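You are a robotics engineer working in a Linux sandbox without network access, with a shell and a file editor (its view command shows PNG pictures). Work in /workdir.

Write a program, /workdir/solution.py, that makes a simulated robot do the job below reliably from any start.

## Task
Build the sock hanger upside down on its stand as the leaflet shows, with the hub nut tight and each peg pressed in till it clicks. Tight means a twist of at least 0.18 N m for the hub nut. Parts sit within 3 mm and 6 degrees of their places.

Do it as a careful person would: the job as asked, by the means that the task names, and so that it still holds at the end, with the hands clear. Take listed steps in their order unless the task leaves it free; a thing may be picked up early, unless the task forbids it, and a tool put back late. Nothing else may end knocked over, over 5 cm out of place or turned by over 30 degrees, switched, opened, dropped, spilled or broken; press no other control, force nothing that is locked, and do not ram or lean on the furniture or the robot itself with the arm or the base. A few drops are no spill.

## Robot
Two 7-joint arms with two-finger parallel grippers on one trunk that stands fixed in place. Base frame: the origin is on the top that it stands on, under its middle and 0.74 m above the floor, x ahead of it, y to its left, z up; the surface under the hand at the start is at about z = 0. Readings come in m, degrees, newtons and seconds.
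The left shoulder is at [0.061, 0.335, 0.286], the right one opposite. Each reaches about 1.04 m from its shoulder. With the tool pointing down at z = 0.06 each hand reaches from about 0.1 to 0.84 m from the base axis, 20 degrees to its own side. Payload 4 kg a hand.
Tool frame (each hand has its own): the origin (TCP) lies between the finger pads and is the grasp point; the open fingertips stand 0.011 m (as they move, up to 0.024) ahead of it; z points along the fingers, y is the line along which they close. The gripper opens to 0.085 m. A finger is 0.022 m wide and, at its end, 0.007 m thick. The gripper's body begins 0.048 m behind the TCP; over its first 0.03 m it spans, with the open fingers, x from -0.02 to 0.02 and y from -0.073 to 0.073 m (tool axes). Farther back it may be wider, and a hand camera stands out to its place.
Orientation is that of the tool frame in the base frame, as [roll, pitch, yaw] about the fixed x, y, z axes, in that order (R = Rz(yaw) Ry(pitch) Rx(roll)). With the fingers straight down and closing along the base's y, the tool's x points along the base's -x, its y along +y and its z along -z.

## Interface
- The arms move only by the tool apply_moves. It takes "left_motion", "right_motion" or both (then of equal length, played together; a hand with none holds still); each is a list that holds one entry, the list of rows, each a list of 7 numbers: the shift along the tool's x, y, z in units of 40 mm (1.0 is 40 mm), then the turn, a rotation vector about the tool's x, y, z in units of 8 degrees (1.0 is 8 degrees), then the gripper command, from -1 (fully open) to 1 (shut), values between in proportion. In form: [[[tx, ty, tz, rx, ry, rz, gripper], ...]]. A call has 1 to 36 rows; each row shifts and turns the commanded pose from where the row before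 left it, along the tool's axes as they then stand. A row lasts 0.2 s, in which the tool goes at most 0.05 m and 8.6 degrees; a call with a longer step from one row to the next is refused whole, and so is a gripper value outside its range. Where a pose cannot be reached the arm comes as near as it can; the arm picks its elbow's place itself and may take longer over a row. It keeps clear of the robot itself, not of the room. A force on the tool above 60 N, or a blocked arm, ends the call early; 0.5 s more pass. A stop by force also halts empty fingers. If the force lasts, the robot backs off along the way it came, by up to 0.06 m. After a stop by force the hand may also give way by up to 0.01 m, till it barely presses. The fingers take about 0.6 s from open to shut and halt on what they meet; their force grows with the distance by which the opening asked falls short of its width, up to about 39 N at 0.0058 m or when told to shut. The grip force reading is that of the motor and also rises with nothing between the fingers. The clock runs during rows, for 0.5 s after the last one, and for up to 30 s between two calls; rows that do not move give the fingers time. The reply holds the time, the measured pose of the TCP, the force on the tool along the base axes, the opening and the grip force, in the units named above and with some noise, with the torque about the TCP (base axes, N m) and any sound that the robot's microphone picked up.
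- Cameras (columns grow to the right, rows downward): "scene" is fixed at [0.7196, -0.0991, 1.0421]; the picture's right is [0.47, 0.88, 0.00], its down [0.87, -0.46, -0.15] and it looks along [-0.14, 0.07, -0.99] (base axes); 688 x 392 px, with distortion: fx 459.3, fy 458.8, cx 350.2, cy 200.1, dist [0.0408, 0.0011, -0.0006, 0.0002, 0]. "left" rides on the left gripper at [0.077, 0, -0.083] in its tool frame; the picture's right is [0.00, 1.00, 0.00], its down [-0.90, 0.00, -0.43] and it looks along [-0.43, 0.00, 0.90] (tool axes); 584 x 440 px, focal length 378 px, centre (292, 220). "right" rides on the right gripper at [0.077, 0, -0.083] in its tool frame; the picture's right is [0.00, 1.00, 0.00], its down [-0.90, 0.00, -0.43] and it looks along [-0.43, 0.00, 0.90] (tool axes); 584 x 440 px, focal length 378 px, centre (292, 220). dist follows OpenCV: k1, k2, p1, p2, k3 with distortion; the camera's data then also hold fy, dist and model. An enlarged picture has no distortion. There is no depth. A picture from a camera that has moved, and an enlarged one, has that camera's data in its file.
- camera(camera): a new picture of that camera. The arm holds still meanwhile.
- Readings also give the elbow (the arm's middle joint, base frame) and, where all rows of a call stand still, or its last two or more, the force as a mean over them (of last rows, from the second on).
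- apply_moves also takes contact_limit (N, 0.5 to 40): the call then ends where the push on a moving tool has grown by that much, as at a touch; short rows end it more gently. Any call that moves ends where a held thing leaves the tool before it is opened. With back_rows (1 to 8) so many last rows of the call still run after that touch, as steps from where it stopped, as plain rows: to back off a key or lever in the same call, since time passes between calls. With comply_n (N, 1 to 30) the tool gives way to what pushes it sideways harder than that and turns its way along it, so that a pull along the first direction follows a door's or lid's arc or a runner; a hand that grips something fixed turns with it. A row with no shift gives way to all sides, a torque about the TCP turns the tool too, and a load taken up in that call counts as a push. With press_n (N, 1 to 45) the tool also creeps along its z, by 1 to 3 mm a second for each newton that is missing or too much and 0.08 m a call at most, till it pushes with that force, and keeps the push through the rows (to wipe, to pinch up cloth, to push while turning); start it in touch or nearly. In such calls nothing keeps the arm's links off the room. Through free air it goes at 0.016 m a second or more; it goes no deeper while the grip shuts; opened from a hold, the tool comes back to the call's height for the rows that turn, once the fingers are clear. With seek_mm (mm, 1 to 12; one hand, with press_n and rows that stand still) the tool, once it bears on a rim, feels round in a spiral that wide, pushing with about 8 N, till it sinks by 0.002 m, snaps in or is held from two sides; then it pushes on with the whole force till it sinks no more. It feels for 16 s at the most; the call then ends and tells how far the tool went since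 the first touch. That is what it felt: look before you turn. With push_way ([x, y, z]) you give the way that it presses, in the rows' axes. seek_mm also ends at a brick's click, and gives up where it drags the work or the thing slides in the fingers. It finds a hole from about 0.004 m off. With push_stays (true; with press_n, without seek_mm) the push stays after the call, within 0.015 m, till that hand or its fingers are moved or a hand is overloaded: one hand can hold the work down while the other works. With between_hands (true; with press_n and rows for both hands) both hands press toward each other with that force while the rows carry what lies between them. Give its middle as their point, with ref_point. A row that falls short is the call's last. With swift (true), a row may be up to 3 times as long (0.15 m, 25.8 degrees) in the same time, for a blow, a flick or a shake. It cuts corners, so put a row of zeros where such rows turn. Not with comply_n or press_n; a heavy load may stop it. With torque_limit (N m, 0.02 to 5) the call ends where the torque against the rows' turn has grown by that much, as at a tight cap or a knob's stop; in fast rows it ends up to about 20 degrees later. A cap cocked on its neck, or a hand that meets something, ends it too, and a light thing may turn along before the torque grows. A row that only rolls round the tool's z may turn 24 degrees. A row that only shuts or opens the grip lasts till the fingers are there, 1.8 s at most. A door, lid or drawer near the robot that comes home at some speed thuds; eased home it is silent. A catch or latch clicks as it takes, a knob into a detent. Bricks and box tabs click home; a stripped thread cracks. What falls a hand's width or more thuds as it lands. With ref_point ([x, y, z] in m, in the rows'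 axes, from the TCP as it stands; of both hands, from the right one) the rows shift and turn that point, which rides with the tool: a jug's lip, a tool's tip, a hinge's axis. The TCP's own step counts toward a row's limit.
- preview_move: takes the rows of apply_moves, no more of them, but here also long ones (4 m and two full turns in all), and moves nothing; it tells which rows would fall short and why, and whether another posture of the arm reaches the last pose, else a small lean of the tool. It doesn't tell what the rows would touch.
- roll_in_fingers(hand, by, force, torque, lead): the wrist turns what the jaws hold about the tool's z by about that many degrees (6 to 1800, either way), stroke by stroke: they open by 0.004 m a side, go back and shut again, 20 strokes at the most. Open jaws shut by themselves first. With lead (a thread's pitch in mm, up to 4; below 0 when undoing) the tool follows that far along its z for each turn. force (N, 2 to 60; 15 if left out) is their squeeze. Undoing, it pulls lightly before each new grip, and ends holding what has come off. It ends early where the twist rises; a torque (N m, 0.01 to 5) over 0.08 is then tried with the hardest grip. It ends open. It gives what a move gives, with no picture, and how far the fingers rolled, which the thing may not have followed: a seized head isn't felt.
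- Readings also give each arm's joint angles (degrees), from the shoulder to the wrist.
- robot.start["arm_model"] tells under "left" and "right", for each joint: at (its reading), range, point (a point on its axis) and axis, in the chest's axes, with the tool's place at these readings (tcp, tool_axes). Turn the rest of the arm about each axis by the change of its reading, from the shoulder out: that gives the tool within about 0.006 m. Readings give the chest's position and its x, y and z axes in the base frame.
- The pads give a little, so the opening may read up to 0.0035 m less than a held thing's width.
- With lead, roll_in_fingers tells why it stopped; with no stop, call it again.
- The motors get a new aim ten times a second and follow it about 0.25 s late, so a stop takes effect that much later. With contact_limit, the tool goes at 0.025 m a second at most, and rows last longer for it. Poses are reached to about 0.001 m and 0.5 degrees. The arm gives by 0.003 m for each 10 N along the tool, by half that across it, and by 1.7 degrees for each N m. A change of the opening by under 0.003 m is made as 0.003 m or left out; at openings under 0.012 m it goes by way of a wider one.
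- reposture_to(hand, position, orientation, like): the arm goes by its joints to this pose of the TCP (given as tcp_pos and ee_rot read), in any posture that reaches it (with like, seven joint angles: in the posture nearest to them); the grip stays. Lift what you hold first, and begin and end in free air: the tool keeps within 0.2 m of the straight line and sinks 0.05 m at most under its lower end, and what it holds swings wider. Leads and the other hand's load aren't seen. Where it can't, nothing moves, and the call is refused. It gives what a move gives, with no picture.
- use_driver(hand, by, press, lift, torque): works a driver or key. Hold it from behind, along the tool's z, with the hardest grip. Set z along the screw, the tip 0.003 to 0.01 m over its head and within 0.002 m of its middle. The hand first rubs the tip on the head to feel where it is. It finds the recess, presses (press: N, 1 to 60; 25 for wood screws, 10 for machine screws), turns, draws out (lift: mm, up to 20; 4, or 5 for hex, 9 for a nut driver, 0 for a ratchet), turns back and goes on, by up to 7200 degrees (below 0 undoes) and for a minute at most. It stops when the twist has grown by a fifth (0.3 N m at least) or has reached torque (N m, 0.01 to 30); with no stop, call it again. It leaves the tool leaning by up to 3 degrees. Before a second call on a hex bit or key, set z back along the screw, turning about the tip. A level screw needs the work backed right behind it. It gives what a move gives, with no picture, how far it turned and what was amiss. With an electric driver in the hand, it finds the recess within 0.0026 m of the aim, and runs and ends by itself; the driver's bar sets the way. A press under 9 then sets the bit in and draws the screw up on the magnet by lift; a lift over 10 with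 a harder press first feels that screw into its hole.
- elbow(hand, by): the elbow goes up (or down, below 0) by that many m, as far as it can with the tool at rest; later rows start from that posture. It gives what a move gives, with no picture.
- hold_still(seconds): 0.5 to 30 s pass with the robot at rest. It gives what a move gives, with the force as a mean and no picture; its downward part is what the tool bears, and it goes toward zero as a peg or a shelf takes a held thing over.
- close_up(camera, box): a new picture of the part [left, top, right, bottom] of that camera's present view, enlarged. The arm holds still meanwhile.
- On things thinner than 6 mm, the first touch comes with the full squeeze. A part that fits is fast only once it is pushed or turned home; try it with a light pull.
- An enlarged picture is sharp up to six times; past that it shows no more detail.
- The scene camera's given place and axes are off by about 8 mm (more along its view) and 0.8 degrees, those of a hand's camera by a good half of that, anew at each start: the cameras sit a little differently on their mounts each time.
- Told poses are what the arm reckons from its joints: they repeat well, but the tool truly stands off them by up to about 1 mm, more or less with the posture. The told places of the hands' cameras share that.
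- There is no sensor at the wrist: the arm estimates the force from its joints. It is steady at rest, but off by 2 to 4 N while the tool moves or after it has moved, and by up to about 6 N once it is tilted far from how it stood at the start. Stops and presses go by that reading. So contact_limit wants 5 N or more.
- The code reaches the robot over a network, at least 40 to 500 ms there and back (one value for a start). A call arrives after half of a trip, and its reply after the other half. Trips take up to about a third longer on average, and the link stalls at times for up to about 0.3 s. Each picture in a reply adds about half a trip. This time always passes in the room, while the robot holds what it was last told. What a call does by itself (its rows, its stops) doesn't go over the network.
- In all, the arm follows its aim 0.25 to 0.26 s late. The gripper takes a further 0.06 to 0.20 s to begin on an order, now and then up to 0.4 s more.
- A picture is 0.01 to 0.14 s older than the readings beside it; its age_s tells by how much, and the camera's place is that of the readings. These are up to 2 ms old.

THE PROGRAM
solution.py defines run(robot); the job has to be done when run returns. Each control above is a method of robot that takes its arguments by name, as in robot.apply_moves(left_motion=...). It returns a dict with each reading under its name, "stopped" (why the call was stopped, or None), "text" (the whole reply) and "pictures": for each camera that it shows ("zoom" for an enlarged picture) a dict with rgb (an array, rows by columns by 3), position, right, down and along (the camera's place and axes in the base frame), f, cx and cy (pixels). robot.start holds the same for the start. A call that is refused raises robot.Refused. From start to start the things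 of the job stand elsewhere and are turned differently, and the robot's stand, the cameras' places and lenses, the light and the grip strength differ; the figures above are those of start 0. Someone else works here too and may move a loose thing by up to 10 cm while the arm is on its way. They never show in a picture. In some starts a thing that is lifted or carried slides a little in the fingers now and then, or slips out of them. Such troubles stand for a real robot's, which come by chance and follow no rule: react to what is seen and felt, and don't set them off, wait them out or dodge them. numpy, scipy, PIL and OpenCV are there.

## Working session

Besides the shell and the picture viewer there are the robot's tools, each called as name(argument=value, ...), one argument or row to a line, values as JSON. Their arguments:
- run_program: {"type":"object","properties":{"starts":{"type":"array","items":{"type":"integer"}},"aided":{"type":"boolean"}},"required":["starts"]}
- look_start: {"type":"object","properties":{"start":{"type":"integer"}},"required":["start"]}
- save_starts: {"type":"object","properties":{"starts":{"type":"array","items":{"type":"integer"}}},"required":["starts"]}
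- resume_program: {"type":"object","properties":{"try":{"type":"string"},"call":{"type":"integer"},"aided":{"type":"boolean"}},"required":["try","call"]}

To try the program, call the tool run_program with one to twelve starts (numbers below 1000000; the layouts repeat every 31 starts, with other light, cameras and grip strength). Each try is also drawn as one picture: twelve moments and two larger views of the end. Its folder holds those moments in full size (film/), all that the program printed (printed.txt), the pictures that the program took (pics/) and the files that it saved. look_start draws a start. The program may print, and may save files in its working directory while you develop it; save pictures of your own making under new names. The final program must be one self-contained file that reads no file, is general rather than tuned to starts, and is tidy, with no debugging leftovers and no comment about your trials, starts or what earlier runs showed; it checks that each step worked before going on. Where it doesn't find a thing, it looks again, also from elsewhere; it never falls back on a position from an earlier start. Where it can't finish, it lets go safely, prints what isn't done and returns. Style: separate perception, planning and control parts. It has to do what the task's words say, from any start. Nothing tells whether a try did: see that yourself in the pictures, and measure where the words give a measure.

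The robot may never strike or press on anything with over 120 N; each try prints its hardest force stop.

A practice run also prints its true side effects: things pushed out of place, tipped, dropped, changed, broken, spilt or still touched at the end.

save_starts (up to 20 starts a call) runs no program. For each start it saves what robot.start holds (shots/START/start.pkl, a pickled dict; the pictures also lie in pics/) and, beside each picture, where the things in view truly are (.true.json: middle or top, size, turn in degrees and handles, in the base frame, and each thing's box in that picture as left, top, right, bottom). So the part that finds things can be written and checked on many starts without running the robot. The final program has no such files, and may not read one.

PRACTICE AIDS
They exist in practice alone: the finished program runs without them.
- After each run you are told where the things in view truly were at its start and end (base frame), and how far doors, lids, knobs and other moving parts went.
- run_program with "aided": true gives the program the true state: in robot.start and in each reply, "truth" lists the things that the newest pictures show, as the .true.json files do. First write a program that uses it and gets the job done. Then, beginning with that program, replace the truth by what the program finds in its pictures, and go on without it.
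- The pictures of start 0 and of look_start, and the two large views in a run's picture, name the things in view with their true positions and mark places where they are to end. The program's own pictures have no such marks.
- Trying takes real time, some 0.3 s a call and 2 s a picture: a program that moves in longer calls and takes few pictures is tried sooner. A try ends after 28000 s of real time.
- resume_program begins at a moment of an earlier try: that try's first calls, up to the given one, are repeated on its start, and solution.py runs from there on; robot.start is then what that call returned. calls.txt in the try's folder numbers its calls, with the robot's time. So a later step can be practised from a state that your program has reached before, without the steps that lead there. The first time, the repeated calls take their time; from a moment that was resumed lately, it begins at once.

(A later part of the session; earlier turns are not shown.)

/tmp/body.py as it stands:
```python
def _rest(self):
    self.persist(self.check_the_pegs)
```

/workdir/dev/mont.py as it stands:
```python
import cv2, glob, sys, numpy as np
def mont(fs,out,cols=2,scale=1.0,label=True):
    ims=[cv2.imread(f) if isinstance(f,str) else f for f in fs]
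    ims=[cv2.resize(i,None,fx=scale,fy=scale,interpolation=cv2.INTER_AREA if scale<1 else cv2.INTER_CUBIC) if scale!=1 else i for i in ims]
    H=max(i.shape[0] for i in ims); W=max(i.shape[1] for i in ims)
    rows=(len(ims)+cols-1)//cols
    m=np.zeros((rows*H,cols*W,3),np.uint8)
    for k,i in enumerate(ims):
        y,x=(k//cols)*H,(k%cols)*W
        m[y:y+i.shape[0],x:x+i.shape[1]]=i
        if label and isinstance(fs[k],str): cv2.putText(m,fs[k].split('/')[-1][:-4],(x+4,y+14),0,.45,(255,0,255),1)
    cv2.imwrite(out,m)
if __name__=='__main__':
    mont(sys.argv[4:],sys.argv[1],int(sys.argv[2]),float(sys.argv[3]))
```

```bash
cd /workdir; sed -n 470,900p src/f_job.py; cat dev/wrap.py
```

```text
        """Follows the hub. Seen close to its stop, it is taken to stand there."""
        bench = self.bench
        screens = bench.fitted_solids() + list(hidden_by)
        hub, score = max((fit_pose([view], HUB, bench.hub @ turn("z", by), (2, 2, 0.3, 0, 0, 2), NEAR, screens)
                          for by in (0, -4, 4)), key=lambda fit: fit[1] - angle(fit[0], bench.hub) / 60)
        if score < 0.25:
            raise Lost("the hub was not made out")
        bench.hub = hub
        if abs(bench.hub_slack()) < 3:
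            at_stop = hub @ turn("z", -bench.hub_slack())
            bench.hub, _ = fit_pose([view], HUB, at_stop, (1, 1, 0.3, 0, 0, 0), FINE, screens)

    def over_hub(self, hand, height):
        """The easiest upright tool pose on the hub's axis, with the jaws between the arms."""
        tools = [self.bench.hub @ tool_down((0, 0, height), yaw) for yaw in range(45, 360, 90)]
        return min(tools, key=lambda tool: hand.reach.effort(tool, 0.5 * hand.roll))

    def turn_hub_to_its_stop(self):
        """Takes up the hub's play in its stand, so that tightening the nut will not twist it under the arms."""
        bench = self.bench
        hand = self.hand_for(bench.hub[:3, 3])
        height = 13.5 * MM + fingertip(8 * MM)
        hand.travel(shift(z=STANDOFF) @ self.over_hub(hand, height), bench.obstacles(), 30 * MM)
        self.refit_hub(hand.zoom(HUB.solid.at(bench.hub).corners))
        tool = self.over_hub(hand, height)
        hand.slide(shift(z=12 * MM) @ tool, exact=True)
        turned = hand.feel(tool) < 3 * MM and hand.shut_on(8 * MM)
        if turned:
            hand.turn_against(bench.hub_slack() + 3, 0.25)
            bench.move_hanger(bench.hub @ turn("z", -bench.hub_slack()) @ inverse(bench.hub))
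        hand.set_opening(30 * MM)
        hand.slide(shift(z=STANDOFF) @ hand.aim)
        self.refit_hub(hand.zoom(HUB.solid.at(bench.hub).corners))
        if not turned or abs(bench.hub_slack()) > 4:
            raise Mishap("the hub did not turn to its stop")

    def fit_all(self, kind, indices):
        for index in indices:
            if (kind, index) not in self.bench.fitted:
                self.persist(self.fit, kind, index, attempts=20)
                print(f"Fitted {kind.name} {kind.count - self.bench.lacking(kind)} of {kind.count}.")

    def fit(self, kind, index):
        if kind in PEG_HOLES and abs(self.bench.hanger_yaw()) > 2:
            self.straighten()
        self.seat_load(self.fetch(kind, index), index)
        self.setbacks.clear()

    def seat_load(self, hand, index):
        kind = hand.load.kind
        seat_it = {ARM: self.lay_arm, NUT: self.start_nut}.get(kind, self.press_peg)
        if not any(seat_it(hand, index, self.line_up(hand, index)) for _ in range(3)):
            raise Mishap(f"the {kind.name} does not go onto its seat")

    def seat_for(self, hand, index):
        """The seat of the held part; of a round part's seats, the one easiest for the arm."""
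        kind, in_hand = hand.load.kind, hand.load.in_hand
        turns = {ARM: [0], NUT: range(0, 360, 15)}.get(kind, (0, 180))
        seats = [self.bench.seat(kind, index) @ turn("z", by) for by in turns]
        seats = [seat for seat in seats if self.has_room(hand, seat @ inverse(in_hand))]
        if not seats:
            raise Mishap(f"the {kind.name} cannot be fitted in this grip")
        roll = 0.0 if kind is NUT else hand.roll
        return min(seats, key=lambda seat: min(hand.reach.effort(seat @ inverse(in_hand), roll), 9)
                   + angle(seat, hand.held().pose) / 900)

    def has_room(self, hand, tool):
        """Whether the fingers keep off the hanger as they press in a peg and let go of it."""
        return hand.load.kind not in PEG_HOLES or all(
            self.bench.fixed().gap(gripper(hand.load.width + more).at(tool)) > 1 * MM for more in (0, RELEASE))

    def line_up(self, hand, index):
        """Hovers over the seat and sees it and the held part in one picture. Returns the tool pose that seats it."""
        bench, kind = self.bench, hand.load.kind
        seat = self.seat_for(hand, index)
        on_seat = inverse(bench.seat(kind, index)) @ seat
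        hand.travel(shift(z=HOVER[kind]) @ seat @ inverse(hand.load.in_hand), bench.obstacles())
        if kind in PEG_HOLES:
            below = apply(seat, box(-35, 35, -35, 35, 30, 30))
        else:
            below = HUB.solid.at(bench.hub).corners.reshape(-1, 3)
        view = hand.zoom(np.vstack([below, hand.held().solid().corners.reshape(-1, 3)]), 5 * MM)
        self.check_load(hand, view)
        if kind in PEG_HOLES:
            self.refit_arms(view, [index], [hand.held().solid()])
        else:
            self.refit_hub(view, [hand.held().solid()])
        tool = bench.seat(kind, index) @ on_seat @ inverse(hand.load.in_hand)
        if not is_ready(hand.load) or not self.has_room(hand, tool):
            raise Mishap(f"the {kind.name} has slid in the fingers")
        return tool

    def refit_arms(self, view, indices, hidden_by=()):
        """Follows some of the fastened arms, and with them the whole hanger."""
        bench, places = self.bench, {}
        screens = bench.fitted_solids(but=[ARM]) + list(hidden_by)
        for index, by in itertools.product(indices, (0, -2.5, 2.5, -5, 5)):
            if index not in places:
                guess = bench.hub @ turn("z", by) @ inverse(bench.hub) @ bench.fitted[ARM, index].pose
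                seen, score = fit_pose([view], ARM.shape, guess, (2, 2, 0.2, 0, 0, 1), NEAR[1:], screens)
                if score > 0.55:
                    places[index] = seen
        if 2 * len(places) < len(indices):
            raise Lost("the arms were not made out")
        bench.move_arms(places)

    def sighting(self, view, kind, seat, spread, but=None):
        """A part as it is seen near its seat."""
        return Part(kind, *fit_pose([view], kind.shape, seat, spread, NEAR[1:], self.bench.fitted_solids([but])))

    def arm_on_pin(self, view, index):
        """Enters the arm at that pin as fitted if it lies flat on it, else as loose. Returns whether it is fitted."""
        bench = self.bench
        bench.fitted.pop((ARM, index), None)
        seat, pin = bench.seat(ARM, index), shift(x=PIN_HOLE * MM)
        for by in (0, -4, 4, -8, 8):
            arm = self.sighting(view, ARM, seat @ pin @ turn("z", by) @ inverse(pin), (2, 2, 2, 1, 2, 2))
            if (arm.score > 0.6 and distance(arm.pose @ pin, seat @ pin) < 2.5 * MM
                    and angle_between(arm.pose[:3, 2], UP) < 3):
                place = flat_pose([*arm.pose[:2, 3], seat[2, 3]], yaw_of(arm.pose[:3, 0]))
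                bench.fitted[ARM, index] = Part(ARM, place)
                return True
        bench.loose.append(Part(ARM, seat, SURE))
        return False

    def lay_arm(self, hand, index, tool):
        """Lowers the held arm, at and round its place, till it sinks onto the pin. Returns whether it did."""
        seat = self.bench.seat(ARM, index)
        for probe in ARM_PROBES_MM:
            over = pose(seat[:3, :2] @ probe * MM) @ tool
            hand.slide(shift(z=15 * MM) @ over, exact=True)
            if hand.feel(shift(z=-2 * MM) @ over, 4 * MM) < 5.5 * MM:
                break
        else:
            hand.slide(shift(z=HOVER[ARM]) @ tool)
            return False
        hand.release()
        hand.slide(shift(z=45 * MM) @ over)
        hub_top = apply(self.bench.hub, box(-36, 36, -36, 36, 0, 0))
        view = hand.zoom(np.vstack([apply(seat, ARM_BODY), hub_top]), 5 * MM)
        if not self.arm_on_pin(view, index):
            raise Mishap("the arm does not lie true on its pin")
        return True

    def view_of_hanger(self, height=0.15):
        hand = self.hand_for(self.bench.hub[:3, 3])
        hand.travel(self.over_hub(hand, height), self.bench.obstacles(), FULL_OPENING)
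        return hand, hand.view()

    def grip_arm(self, place):
        """Shuts a hand on the outer half of the arm that lies at about that place. Returns the hand."""
        hand = self.hand_for(place[:3, 3])
        tool = hand.easiest(place @ shift(x=38 * MM) @ ARM.grips[0] @ turn("z", flip) for flip in (0, 180))
        hand.travel(shift(z=STANDOFF) @ tool, self.bench.obstacles(), ARM.width + 2 * RELEASE)
        hand.slide(shift(z=14 * MM) @ tool, exact=True)
        if hand.feel(tool) > 3.5 * MM or not hand.shut_on(ARM.width):
            hand.release()
            hand.slide(shift(z=STANDOFF) @ tool)
            raise Mishap("the fingers missed the arm")
        return hand

    def check_the_arms(self):
        """Returns whether all arms lie true. Those that lie askew on their pins are nudged into line."""
        bench = self.bench
        _, view = self.view_of_hanger()
        self.refit_hub(view)
        if not all([self.arm_on_pin(view, index) for index in range(ARM.count)]):
            return False
        if abs(bench.hub_slack()) > 1:
            self.turn_hub_to_its_stop()
            return False
        askew = [index for index in range(ARM.count)
                 if angle(bench.fitted[ARM, index].pose, bench.seat(ARM, index)) > 1.3]
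        for index in askew:
            hand = self.grip_arm(bench.seat(ARM, index))
            bench.fitted[ARM, index].pose = bench.seat(ARM, index)
            hand.release()
            hand.slide(shift(z=STANDOFF) @ hand.aim)
        return not askew

    def turn_arm_over(self, index):
        """One hand lifts an arm off its pin; the other takes it from below and lays it back."""
        bench = self.bench
        _, view = self.view_of_hanger()
        self.refit_hub(view)
        if (ARM, index) in bench.fitted and self.arm_on_pin(view, index):
            hand = self.grip_arm(bench.fitted[ARM, index].pose)
            arm = bench.fitted.pop((ARM, index))
            hand.load = Load(ARM, inverse(hand.tool) @ arm.pose @ turn("x", 180), ARM.width)
            hand.slide(shift(z=HOVER[ARM]) @ hand.aim)
            self.hand_over(hand, self.partner(hand))
            self.seat_load(self.partner(hand), index)

    def start_nut(self, hand, index, tool):
        """Sets the nut on the stud and gives it its first turns."""
        tool = NUT_ON_STUD @ inverse(NUT_ON_HUB) @ tool
        hand.slide(shift(z=8 * MM) @ tool, exact=True)
        hand.feel(shift(z=-4 * MM) @ tool, 6 * MM)
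        hand.load = None
        hand.screw(720, NUT_TORQUE)
        nut = self.nut_on_stud(hand)
        if nut is None:
            raise Mishap("the nut did not take the thread")
        self.bench.fitted[NUT, index] = nut
        return True

    def nut_on_stud(self, hand):
        """Lifts the open fingers and looks. Returns the nut if it sits square on the stud."""
        bench = self.bench
        hand.set_opening(NUT.width + 2 * RELEASE)
        hand.slide(shift(z=30 * MM) @ hand.aim)
        bench.fitted.pop((NUT, 0), None)
        seat = bench.hub @ NUT_ON_HUB @ shift(z=3 * MM)
        nut = self.sighting(hand.zoom(NUT.solid.at(seat).corners), NUT, seat, (1.5, 1.5, 4, 2, 2, 0))
        if nut.score > SURE and spacing_on_plan(nut.pose, seat) < 3 * MM and angle_between(nut.pose[:3, 2], UP) < 4:
            bench.fitted[NUT, 0] = nut
            return nut
        bench.loose.append(Part(NUT, nut.pose, 0.8))
        return None

    def straddle_nut(self, hand):
        nut = self.bench.fitted[NUT, 0].pose
        tool = pose(nut[:3, 3] + NUT.grips[0][:3, 3], self.over_hub(hand, 0.04)[:3, :3])
        hand.travel(shift(z=STANDOFF) @ tool, self.bench.obstacles(), NUT.width + RELEASE)
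        hand.slide(shift(z=18 * MM) @ tool, exact=True)
        if hand.feel(tool) > 4 * MM:
            hand.slide(shift(z=STANDOFF) @ tool)
            raise Mishap("the fingers missed the nut")

    def tighten_nut(self):
        bench = self.bench
        for _ in range(6):
            if (NUT, 0) not in bench.fitted:
                self.fit(NUT, 0)
            hand = self.hand_for(bench.hub[:3, 3])
            self.straddle_nut(hand)
            tight = ("twist" in hand.screw(720, NUT_TORQUE) and hand.shut_on(NUT.width)
                     and hand.turn_against(25, NUT_TORQUE))
            nut = self.nut_on_stud(hand)
            if tight and nut and nut.pose[2, 3] - bench.seat(NUT, 0)[2, 3] < 3 * MM:
                self.nut_tight = True
                print("The hub nut is tight.")
                return
        raise Mishap("the nut does not come tight")

    def take_nut_off(self):
        bench = self.bench
        self.nut_tight = False
        for _ in range(8):
            if (NUT, 0) not in bench.fitted:
                return
            hand = self.hand_for(bench.hub[:3, 3])
            self.straddle_nut(hand)
            hand.screw(-1080, 3 * NUT_TORQUE)
            bench.move_hanger(bench.hub @ turn("z", HUB_PLAY - bench.hanger_yaw()) @ inverse(bench.hub))
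            if hand.gap > NUT.width + 3 * MM:
                self.nut_on_stud(hand)
            elif hand.shut_on(NUT.width):
                del bench.fitted[NUT, 0]
                hand.load = Load(NUT, inverse(NUT.grips[0]), NUT.width)
                hand.slide(shift(z=STANDOFF) @ hand.aim)
                self.put_aside(hand)
        raise Mishap("the nut does not come off")

    def straighten(self):
        """Turns the fastened hanger by its nut until the arms lie along the stand."""
        bench = self.bench
        for _ in range(4):
            hand, view = self.view_of_hanger(0.13)
            self.refit_arms(view, range(ARM.count))
            by = bench.hanger_yaw()
            if abs(by) < 1:
                return
            self.straddle_nut(hand)
            if hand.shut_on(NUT.width):
                hand.turn_against(by, 0.15)
                bench.move_hanger(bench.hub @ turn("z", -by) @ inverse(bench.hub))
            hand.release()
            hand.slide(shift(z=STANDOFF) @ hand.aim)

    def peg_height(self, hand, kind, index):
        """How far a peg stands above its seat; infinite if none is seen there."""
        seat = self.bench.seat(kind, index)
        view = hand.zoom(apply(seat, np.vstack([PEG_BODY, box(-30, 30, -30, 30, 30, 30)])))
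        with suppress(Lost):
            self.refit_arms(view, [index], [kind.solid.at(seat)])
        seat = self.bench.seat(kind, index)
        peg = max((self.sighting(view, kind, shift(z=rise * MM) @ seat, (0.4, 0.4, 3, 1, 1, 6)) for rise in (0, 5, 9)),
                  key=lambda peg: peg.score)
        return peg.pose[2, 3] - seat[2, 3] if peg.score > 0.4 else np.inf

    def find_hole(self, hand, tool, seat):
        """Touches down with the stem at and round the hole's place, and ends where it sinks deepest.

        Returns how far the peg then stands above its seat.
        """
        def touch(probe):
            over = pose(seat[:3, :2] @ probe * MM) @ tool
            hand.slide(shift(z=PEG_STEM + 7 * MM) @ over, exact=True)
            return hand.feel(shift(z=-PEG_STEM) @ over, 2 * PEG_STEM + 4 * MM) - PEG_STEM

        heights = {}
        for probe in PEG_PROBES_MM:
            heights[probe] = touch(probe)
            if min(heights.values()) < max(PEG_STEM - 0.6 * MM, max(heights.values()) - 2.5 * MM):
                break
        deepest = min(heights, key=heights.get)
        return heights[probe] if deepest == probe else touch(deepest)

    def push_on_peg(self, hand, seat):
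        """Presses on the end of a standing peg with the shut fingers. Returns whether it clicked."""
        tool = frame(seat[:3, 3] + (PEG_HALF_LENGTH + fingertip(0)) * UP, -UP, hand.aim[:3, 0])
        hand.travel(shift(z=STANDOFF) @ tool, self.bench.obstacles(), 0.0)
        clicked = hand.feel(shift(z=-3 * MM) @ tool, PEG_STEM + 6 * MM) > 1 * MM and hand.press(PEG_FORCES[-1], -UP)
        hand.slide(shift(z=STANDOFF) @ tool)
        return clicked

    def draw_peg_out(self, hand, index):
        """Lifts the held peg. Returns whether it came out; if the hanger came along, sets that down again."""
        arm, down, lift = self.bench.fitted[ARM, index], hand.aim, 10 * MM
        hand.slide(shift(z=lift) @ down)
        view = hand.zoom(arm.solid().corners)
        screens = self.bench.fitted_solids(but=[ARM]) + [hand.held().solid()]
        seen, _ = max((fit_pose([view], ARM.shape, shift(z=rise) @ arm.pose, (0.3, 1.5, 4, 1, 1, 1), FINE, screens)
                       for rise in (0, lift / 2, lift)), key=lambda fit: fit[1])
        if seen[2, 3] - arm.pose[2, 3] < 0.4 * lift:
            hand.slide(shift(z=HOVER[hand.load.kind]) @ down)
            return True
        hand.feel(down)
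        return False

    def press_peg(self, hand, index, tool):
        bench, kind = self.bench, hand.load.kind
        self.link.heard_click()
        touched_at = self.find_hole(hand, tool, bench.seat(kind, index))
        clicked = any(hand.press(force, -UP) for force in PEG_FORCES)
        if not clicked:
            sunk = min(touched_at, self.peg_height(hand, kind, index)) < 3 * MM
            if self.draw_peg_out(hand, index):
                if sunk and (YELLOW_PEG, index) not in bench.fitted:
                    raise UpsideDown(index)
                return False
        overlap = apply(inverse(hand.load.in_hand), fingertip(kind.width) * UP)[2] + PEG_HALF_LENGTH
        hand.release()
        hand.slide(shift(z=overlap + 16 * MM) @ tool)
        height = self.peg_height(hand, kind, index)
        peg = Part(kind, bench.seat(kind, index), 0.6)
        if not clicked and height == np.inf:
            bench.loose.append(peg)
            raise Mishap(f"the {kind.name} is not in its hole")
        bench.fitted[kind, index] = peg
        if not clicked or 5 * MM < height < np.inf:
            clicked = self.push_on_peg(hand, peg.pose) or clicked
        if not clicked:
            self.unclicked.add((kind, index))
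        return True

    def leaning_pegs(self, hand, index):
        """Looks at an arm from close by. Returns those of its pegs that are not seen to stand upright."""
        bench = self.bench
        middle = bench.fitted[ARM, index].pose @ shift(x=20 * MM)
        tool = hand.easiest(middle @ tool_down((0, 0, 0.11), yaw) for yaw in (90, -90))
        hand.travel(tool, bench.obstacles(), FULL_OPENING)
        view = hand.zoom(apply(middle, box(-60, 60, -15, 15, 0, 65)))
        self.refit_arms(view, [index])
        pegs = [fit_standing_peg(view, kind, bench.seat(kind, index), bench.fitted_solids([bench.fitted[kind, index]]))
                for kind in PEG_HOLES]
        return [peg for peg in pegs if peg.score < SURE or angle_between(peg.pose[:3, 2], -UP) > 3.3
                or distance(peg.pose, bench.seat(peg.kind, index)) > 2.2 * MM]

    def set_upright(self, hand, peg, index):
        """Shuts the jaws across a peg's top, which brings it over its hole. Returns whether the peg is there.

        One that was far out may have worked up in its hole, and is pressed home once more.
        """
        seat = self.bench.seat(peg.kind, index)
        top = apply(inverse(seat) @ peg.pose, (0, 0, -PEG_HALF_LENGTH))[:2]
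        across = np.abs(top).argmax()
        sweep = np.clip(top[across], -16 * MM, 16 * MM)
        top[across] -= sweep
        spot = apply(seat, (*top, 8 * MM - PEG_HALF_LENGTH - fingertip(peg.kind.width)))
        tool = hand.easiest(frame(spot, -UP, way * seat[:3, 1 - across]) for way in (1, -1))
        hand.travel(shift(z=STANDOFF) @ tool, self.bench.obstacles(), peg.kind.width + RELEASE + 2 * abs(sweep))
        hand.slide(shift(z=14 * MM) @ tool, exact=True)
        is_there = True
        if hand.feel(tool) < 3 * MM:
            is_there = hand.shut_on(peg.kind.width) or hand.gap > 5 * MM
            was_far_out = distance(peg.pose, seat) > 3 * MM
            if is_there and was_far_out and np.linalg.norm(top) < 6 * MM and hand.press(PEG_FORCES[0], -UP):
                self.unclicked.discard((peg.kind, index))
            hand.release()
        hand.slide(shift(z=STANDOFF) @ tool)
        return is_there

    def check_the_pegs(self):
        """Rights the pegs that lean in their holes. Returns whether all are still in them."""
        bench, leaning = self.bench, []
        for index in range(ARM.count):
            hand = self.hand_for(bench.fitted[ARM, index].pose[:3, 3])
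            for _ in range(6):
                pegs = self.leaning_pegs(hand, index)
                if not pegs:
                    break
                if not self.set_upright(hand, pegs[0], index):
                    bench.loose.append(bench.fitted.pop((pegs[0].kind, index)))
                    return False
            leaning += pegs
        self.straighten()
        if leaning:
            raise Mishap(f"a {leaning[0].kind.name} does not stand upright")
        return True


def run(robot):
    job = Job(robot)
    try:
        job.build()
    except Unfinished as reason:
        print(f"Stopped because {reason}.")
    job.let_go()
    left = job.left_to_do()
    print(f"Not done: {', '.join(left)}." if left else "The sock hanger is built.")


# ---------------- development wrapper ----------------
import pickle as _pk, time as _tm, traceback as _tb, io as _io
_plain_run = run
class _D: depth=0; n=0; t=0.0; out=None; job=None; states=None; hook=None
def _log(s):
    if _D.out: _D.out.write('%3d %6.1f %s%s\n'%(_D.n,_D.t,' '*_D.depth,s)); _D.out.flush()
def _fmt(x):
    if isinstance(x,np.ndarray) and x.shape==(4,4):
        return '<%.1f %.1f %.1f y%.1f t%.0f>'%(*(x[:3,3]*1000),yaw_of(x[:3,0] if abs(x[2,2])>.5 else x[:3,2]),min(angle_between(x[:3,2],UP),angle_between(x[:3,2],-UP)))
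    if isinstance(x,np.ndarray): return str(np.round(x,3).tolist()) if x.size<8 else '[..]'
    if isinstance(x,Part): return '%s%s s%.2f'%(x.kind.name,_fmt(x.pose),x.score)
    if isinstance(x,Load): return 'Load(%s %s w%.0f)'%(x.kind.name,np.round(untwist(x.in_hand)*[1e3,1e3,1e3,1,1,1],1).tolist(),x.width*1000)
    if isinstance(x,Grasp): return 'Grasp(%s o%.0f w%.0f c%.1f)'%(_fmt(x.tool),x.opening*1000,x.load.width*1000,x.difficulty)
    if isinstance(x,Kind): return x.name
    if isinstance(x,Hand): return x.side
    if isinstance(x,(float,np.floating)): return '%.4g'%x
    if isinstance(x,(tuple,list)): return '('+', '.join(filter(None,map(_fmt,x)))+')' if len(x)<14 else '(%d)'%len(x)
    if isinstance(x,(str,int,bool,np.bool_)) or x is None: return str(x)
    return ''
def _trace(f,name,enter=True):
    def g(*a,**k):
        if enter: _log('%s %s'%(name,_fmt(a))); _D.depth+=1
        try: r=f(*a,**k)
        except Exception as e:
            if enter: _D.depth-=1
            raise
        if enter: _D.depth-=1
        if r is not None or not enter: _log('%s -> %s'%(name,_fmt(r)))
        if _D.hook: _D.hook(name,a,k,r)
        return r
    return g
for _n in 'find_the_bench calibrate clear_the_stand turn_hub_to_its_stop fit search inspect pick approach drag put_aside hand_over line_up lay_arm check_the_arms start_nut screw nut_on_stud tighten_nut straighten press_peg find_hole push_on_peg take_stock peg_height check_the_hanger look_at park take_nut_off turn_arm_over grip_arm draw_peg_out check_the_pegs leaning_pegs set_upright look_over'.split():
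    if hasattr(Job,_n): setattr(Job,_n,_trace(getattr(Job,_n),_n,_n not in('peg_height','park','look_at')) if _n not in('park','look_at') else getattr(Job,_n))
for _n in 'feel press shut_on turn_against screw wipe'.split(): setattr(Hand,_n,_trace(getattr(Hand,_n),_n,False))
def _outer(f,name):
    def g(*a,**k):
        busy=getattr(_D,'busy',False); _D.busy=True
        try: return f(*a,**k) if busy else _trace(f,name,False)(*a,**k)
        finally: _D.busy=busy
    return g
for _n in 'find_board find_leaflet calibrate find_parts locate fit_load fit_standing_peg fit_pose plan_grasp plan_drag plan_put_aside plan_handover'.split(): globals()[_n]=_outer(globals()[_n],_n)
_print=print
def print(*a): _print('[%d %.0fs]'%(_D.n,_D.t),*a); _log('PRINT '+' '.join(map(str,a)))
def _pack(r):
    r=dict(r); r['pictures']={c:dict(p,rgb=cv2.imencode('.png',p['rgb'])[1]) for c,p in r.get('pictures',{}).items()}; return r
class _Recorder:
    def __init__(s,robot,folder='.'):
        s.robot,s.start,s.Refused=robot,robot.start,robot.Refused; s.f=open(folder+'/calls.pkl','wb'); _pk.dump((0,'start',{},_pack(robot.start)),s.f)
    def __getattr__(s,name):
        def call(**k):
            _D.n+=1
            try: r=getattr(s.robot,name)(**k)
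            except s.Refused as e: _log('REFUSED %s %s'%(name,e)); _pk.dump((_D.n,name,k,str(e)),s.f); raise
            dt=r.get('t',_D.t)-_D.t; _D.t+=dt; _pk.dump((_D.n,name,k,_pack(r)),s.f); s.f.flush()
            side=k.get('hand') or ('left' if 'left_motion' in k else 'right' if 'right_motion' in k else None)
            opts=' '.join('%s=%s'%(a,_fmt(b)) for a,b in k.items() if 'motion' not in a and a!='hand')
            if side:
                T=pose(r[side+'_tcp_pos'],Rotation.from_euler('xyz',r[side+'_ee_rot'],degrees=True).as_matrix())
                extra=' '.join('%s=%s'%(a,b) for a,b in r.items() if b and not a.startswith(('left','right','chest')) and a not in('t','text','pictures','truth'))
                _log('# %s %s%s %s +%.1fs %s g%.1f F%s q%s %s'%(side[0].upper(),name.replace('apply_moves','mv'),len(k.get(side+'_motion',[[]])[0]) or '',opts,dt,_fmt(T),r[side+'_finger_gap']*1000,np.round(r[side+'_ft_force']).astype(int).tolist(),','.join('%.0f'%x for x in r[side+'_joint angles']),extra))
            else: _log('# %s %s'%(name,opts))
            return r
        return call
def _state(job):
    part=lambda p:(p.kind.name,p.pose,p.score); b=job.bench
    return dict(n=_D.n,bench=(b.board,b.leaflet,b.hub,[part(p) for p in b.loose],{(k[0].name,k[1]):part(p) for k,p in b.fitted.items()}),
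        hands=[(h.correction,h.aim,h.opening,job.boards.get(h)) for h in job.hands],tight=job.nut_tight,doubts=(job.first_arms,job.doubts))
def _restore(job,st):
    K={k.name:k for k in KINDS}; part=lambda p:Part(K[p[0]],p[1],p[2]); b=st['bench']
    job.bench=Bench(b[0],b[1],b[2],[part(p) for p in b[3]],{(K[k[0]],k[1]):part(p) for k,p in b[4].items()})
    for h,(c,a,o,bd) in zip(job.hands,st['hands']): h.correction,h.aim,h.opening=c,a,o; job.boards[h]=bd
    job.nut_tight=st['tight']
    if 'doubts' in st: job.first_arms,job.doubts=st['doubts']
_persist=Job.persist
def _persist_logged(self,step,*a,**k):
    _D.job=self
    if self.bench and _D.states and not any(h.load for h in self.hands): _pk.dump(_state(self),_D.states); _D.states.flush(); _log('STATE saved')
    return _persist(self,step,*a,**k)
Job.persist=_persist_logged
def _stream(path):
    with open(path,'rb') as f:
        while True:
            try: yield _pk.load(f)
            except EOFError: return
def _unpack(r):
    r=dict(r); r['pictures']={c:dict(p,rgb=cv2.imdecode(p['rgb'],-1)) for c,p in r.get('pictures',{}).items()}; return r
RESUME=None
def run(robot,folder='.'):
    _D.out=open(folder+'/trace.txt','w'); _D.states=open(folder+'/states.pkl','wb'); _D.n=0; _D.t=robot.start['t']; _D.depth=0
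    rec=_Recorder(robot,folder); c0=_tm.process_time()
    try:
        if RESUME:
            st,start=_pk.loads(RESUME); now=robot.start; rec.start=_unpack(start); job=Job(rec); job.link.readings.update(now); _D.n=st['n']; _restore(job,st)
            try: _rest(job)
            except Unfinished as e: print('Stopped',e)
            job.let_go()
        else: _plain_run(rec)
    except Exception: _log(_tb.format_exc()); _print(_tb.format_exc()[-900:])
    _print('calls %d, t %.0f, cpu %.0f'%(_D.n,_D.t,_tm.process_time()-c0))
def _rest(self):
    self.assemble()
```

```bash
cd /workdir; ls runs | tail -45 | tr '\n' ' '; echo; for d in runs/02[0-4]_*; do echo $d; grep -h "calibrate ->" $d/trace.txt | head -3 | cut -c1-220; done
```

```text
011_start3 011_start5 012_start0 012_start11 012_start2 012_start4 013_start0 014_start0 015_start1 015_start10 015_start6 015_start7 015_start8 016_start1 017_start1 018_start1 019_start0 019_start1 019_start2 019_start5 019_start6 019_start9 020_start1 021_start1 022_start1 023_start12 023_start13 023_start14 023_start15 024_start14 024_start16 024_start17 024_start18 024_start19 fake0 fake1 fake11 fake11t fake1t fake3 fake5 fake5t fake6 fake7 fake9 
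runs/020_start1
runs/021_start1
runs/022_start1
runs/023_start12
 11   21.2  calibrate -> (<-3.0 1.5 -0.9 y-0.5 t1>, <504.7 -10.5 0.1 y90.3 t0>, <504.7 -10.6 76.1 y135.3 t0>, 0.735)
 20   39.2  calibrate -> (<-0.9 -3.1 -2.4 y-0.1 t0>, <504.6 -9.3 -1.6 y90.3 t0>, <504.6 -9.4 74.4 y135.5 t0>, 0.747)
runs/023_start13
 11   21.0  calibrate -> (<2.1 -0.3 -6.0 y-0.1 t0>, <504.2 -10.2 0.8 y90.2 t0>, <504.1 -10.3 76.8 y135.2 t0>, 0.7439)
 20   38.6  calibrate -> (<-0.6 2.1 -0.4 y0.0 t1>, <505.9 -10.2 -0.6 y90.3 t0>, <505.9 -10.2 75.4 y135.2 t0>, 0.6977)
runs/023_start14
 11   21.8  calibrate -> (<0.2 1.5 -0.3 y-1.1 t1>, <504.1 -9.5 -0.6 y91.2 t0>, <504.0 -9.7 75.4 y136.3 t0>, 0.6347)
 20   40.2  calibrate -> (<-1.4 -2.6 1.8 y0.4 t0>, <504.2 -17.4 1.6 y89.9 t0>, <504.2 -17.5 77.6 y134.8 t0>, 0.3779)
 28   54.6  calibrate -> (<-4.3 -2.9 5.8 y-0.4 t1>, <504.2 -0.4 -3.3 y90.8 t0>, <504.4 -0.4 72.7 y135.8 t0>, 0.4257)
runs/023_start15
 11   20.5  calibrate -> (<0.6 -3.3 -2.5 y-0.3 t0>, <504.3 -10.4 1.0 y90.3 t0>, <504.3 -10.6 77.0 y135.3 t0>, 0.7142)
 20   37.4  calibrate -> (<1.0 -3.1 4.8 y0.1 t1>, <504.6 -9.7 -0.6 y89.8 t0>, <504.6 -9.9 75.4 y134.8 t0>, 0.7458)
runs/024_start14
 11   21.8  calibrate -> (<0.1 1.2 0.0 y-1.1 t1>, <504.0 -9.5 -0.6 y91.2 t0>, <504.0 -9.6 75.4 y136.2 t0>, 0.6454)
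 20   41.2  calibrate -> (<2.5 -8.3 1.9 y0.1 t1>, <504.4 -8.8 -1.7 y90.3 t0>, <504.4 -8.9 74.3 y135.3 t0>, 0.733)
runs/024_start16
 18   36.8  calibrate -> (<4.5 1.7 0.6 y0.0 t0>, <504.4 -109.7 0.3 y89.9 t0>, <504.2 -109.9 76.3 y134.9 t0>, 0.7102)
 27   56.2  calibrate -> (<0.9 -0.7 3.2 y0.2 t0>, <505.1 -108.8 -1.9 y89.7 t0>, <505.1 -109.0 74.1 y134.8 t0>, 0.7412)
runs/024_start17
 11   20.2  calibrate -> (<-1.1 -3.8 5.6 y-0.2 t0>, <504.0 -9.3 -0.3 y90.3 t0>, <503.9 -9.4 75.7 y135.3 t0>, 0.7488)
 20   38.5  calibrate -> (<-2.2 -3.8 -10.2 y-0.3 t0>, <505.5 -10.0 -0.6 y90.3 t0>, <505.5 -10.1 75.4 y135.3 t0>, 0.7474)
runs/024_start18
 11   22.0  calibrate -> (<0.7 2.3 -3.5 y0.4 t0>, <505.0 88.5 1.2 y89.8 t0>, <504.9 88.4 77.2 y134.7 t0>, 0.7266)
 20   41.5  calibrate -> (<0.6 3.5 3.6 y0.5 t1>, <504.9 89.9 -0.4 y89.8 t0>, <504.9 89.8 75.6 y134.9 t0>, 0.7408)
runs/024_start19
 11   20.0  calibrate -> (<3.1 0.6 2.7 y-0.2 t0>, <503.7 -10.9 0.6 y89.8 t0>, <503.7 -10.9 76.6 y134.8 t0>, 0.7394)
 20   37.2  calibrate -> (<-0.1 1.8 8.0 y0.2 t0>, <504.6 -9.6 -1.6 y89.7 t0>, <504.6 -9.8 74.4 y134.7 t0>, 0.7556)
```

```bash
cd /workdir; cat dev/rp.py; cat dev/build.sh; cat dev/mkresume.py; cat dev/tr; cat /tmp/ed.py
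```

```text
"""helpers to look at a recorded try"""
import core
from core import *
exec(compile(open('/workdir/dev/wrap.py').read(),'wrap','exec'),core.__dict__) if os.environ.get('WRAP') else None
def rdir(d): return glob.glob('/workdir/runs/'+d+'*')[0] if not os.path.isdir('/workdir/runs/'+d) else '/workdir/runs/'+d
def stream(path):
    with open(path,'rb') as f:
        while True:
            try: yield pickle.load(f)
            except EOFError: return
def unpack(r):
    r=dict(r); r['pictures']={c:dict(p,rgb=cv2.imdecode(p['rgb'],-1)) for c,p in r.get('pictures',{}).items()}; return r
def calls(d): return {c[0]:c for c in stream(rdir(d)+'/calls.pkl')}
def states(d): return list(stream(rdir(d)+'/states.pkl'))
def pics(d,ns,out='/workdir/pics/m.png',cols=3,scale=.8):
    C=calls(d); ims=[]
    for n in ns:
        for c,p in unpack(C[n][3])['pictures'].items():
            im=p['rgb'][:,:,::-1].copy(); cv2.putText(im,'%d %s'%(n,c),(4,16),0,.6,(255,0,255),2); ims.append(im)
    mont(ims,out,cols,scale)
class Done(BaseException): pass
class Replay:
    """feeds the recorded replies back"""
    class Refused(Exception): pass
    def __init__(s,d,until=10**6):
        s.C=calls(d); s.start=unpack(s.C[0][3]); s.n=0; s.until=until
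    def __getattr__(s,name):
        def call(**k):
            s.n+=1
            if s.n>s.until or s.n not in s.C: raise Done
            n,nm,kk,r=s.C[s.n]
            if nm!=name: print('diverged at',n,nm,name); raise Done
            if isinstance(r,str): raise s.Refused(r)
            return unpack(r)
        return call
def bench_at(d,n):
    st=[s for s in states(d) if s['n']<=n][-1]; K={k.name:k for k in KINDS}; part=lambda p:Part(K[p[0]],p[1],p[2]); b=st['bench']
    return Bench(b[0],b[1],b[2],[part(p) for p in b[3]],{(K[k[0]],k[1]):part(p) for k,p in b[4].items()}),st
def view_at(C,n,st):
    side=C[n][2]['camera']; p=list(unpack(C[n][3])['pictures'].values())[0]
    if side=='scene': return View(p)
    m=max(k for k in C if k<=n and isinstance(C[k][3],dict) and side+'_finger_gap' in C[k][3])
    return View(p,st['hands'][side=='right'][0],min(C[m][3][side+'_finger_gap'],.085))
def f(T): return '<%.1f %.1f %.1f y%.1f t%.0f>'%(*(T[:3,3]*1000),yaw_of(T[:3,0] if abs(T[2,2])>.5 else T[:3,2]),min(angle_between(T[:3,2],UP),angle_between(T[:3,2],-UP)))
if __name__=='__main__': pics(sys.argv[1],[int(a) for a in sys.argv[2:]],cols=3 if len(sys.argv)>6 else 2)
#!/bin/bash
# dev build: source + logging wrapper + optional extra from stdin args
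cd /workdir; cat src/*.py dev/wrap.py "$@" > solution.py; python -c "import ast;ast.parse(open('/workdir/solution.py').read())"
"""python mkresume.py RUN n [body.py] -> /tmp/resume.py : resumes with the last state saved at or before call n"""
from rp import *
d,n=sys.argv[1],int(sys.argv[2]); st=[s for s in states(d) if s['n']<=n][-1]; print('state from call',st['n'])
start=dict(calls(d)[0][3]); 
start['pictures']={c:dict(p,rgb=cv2.imencode('.png',np.zeros_like(cv2.imdecode(p['rgb'],-1)))[1]) for c,p in start['pictures'].items()}
def plain(x):
    return x
st=dict(st,n=n)
open('/tmp/resume.py','w').write('RESUME=%r\n'%pickle.dumps((st,start),protocol=2)+(open(sys.argv[3]).read() if len(sys.argv)>3 else ''))
#!/bin/bash
d=$(ls -d /workdir/runs/$1* | head -1)
awk -v a=$2 -v b=$3 '$1>=a && $1<=b' $d/trace.txt | grep -v 'STATE\|!! call' | sed 's/F\[0, 0, 0\] //; s/contact_limit/cl/; s/camera=//; s/  */ /g; s/ peg</</g' | cut -c1-${4:-170}
import re
def sub(path, old, new, count=1):
    s = open(path).read()
    assert s.count(old) >= 1, (path, old)
    assert count != 1 or s.count(old) == 1, (path, old, s.count(old))
    open(path, 'w').write(s.replace(old, new))
B, C, D, E, F = ['/workdir/src/' + n for n in ('b_models.py', 'c_perception.py', 'd_planning.py', 'e_control.py', 'f_job.py')]
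```

```bash
cd /workdir/dev; python rp.py 024_start18 150 151 337 341 342 358 360; cp ../pics/m.png ../pics/m1.png; python rp.py 024_start16 488 489 500 501 512 513 530 532; cp ../pics/m.png ../pics/m2.png; cat core.py
```

```text
import os; os.environ.setdefault('OMP_NUM_THREADS','1')
import glob, json, pickle, sys, time
for _f in sorted(glob.glob('/workdir/src/*.py')):
    exec(compile(open(_f).read(),_f,'exec'))
sys.path.insert(0,'/workdir/dev')
from mont import mont
np.set_printoptions(precision=3,suppress=True,linewidth=200)
def load(d): return pickle.load(open('/workdir/runs/'+d+'/log.pkl','rb'))
def shot(i): return pickle.load(open('/workdir/shots/%d/start.pkl'%i,'rb'))
def truth(i): return json.load(open('/workdir/shots/%d/pics/000_scene.true.json'%i))['things']
def true_board(T):
    t=[t for t in T if 'board' in t['name']][0]; return flat_pose(t['centre'][:2]+[0],t['yaw'])
def true_leaflet(T):
    t=[t for t in T if 'leaflet' in t['name']][0]; return flat_pose(t['centre'][:2]+[0],t['yaw'])@shift(y=-.0965)
def img(v): return np.clip(v.tones[:,:,::-1],0,255).astype(np.uint8).copy()
def draw(v,shape,W,im=None,col=(0,255,0),hidden_by=()):
    im=img(v) if im is None else im
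    for u in Sight(v,shape,hidden_by).lay_out(inverse(v.pose)@W).round().astype(int): im[u[1],u[0]]=col
    return im
def draw_solid(v,solid,im,col=(255,0,255)):
    for c in v.project(solid.corners): cv2.polylines(im,[cv2.convexHull(np.clip(c,-1e4,1e4).astype(np.int32))],True,col,1)
    return im
COL={ARM:(255,255,0),NUT:(255,255,255),YELLOW_PEG:(0,255,255),RED_PEG:(0,0,255)}
def draw_parts(v,parts,im):
    for p in parts:
        l,w=p.kind.footprint
        u=v.project(apply(p.pose,[(l/2,w/2,0),(-l/2,w/2,0),(-l/2,-w/2,0),(l/2,-w/2,0)])).round().astype(np.int32)
        cv2.polylines(im,[u],True,COL[p.kind],1); cv2.putText(im,'%d'%(p.score*100),tuple(map(int,u[0])),0,.4,(0,255,0),1)
    return im
def tool_of(r,n): return pose(r[n+'_tcp_pos'],Rotation.from_euler('xyz',r[n+'_ee_rot'],degrees=True).as_matrix())
```

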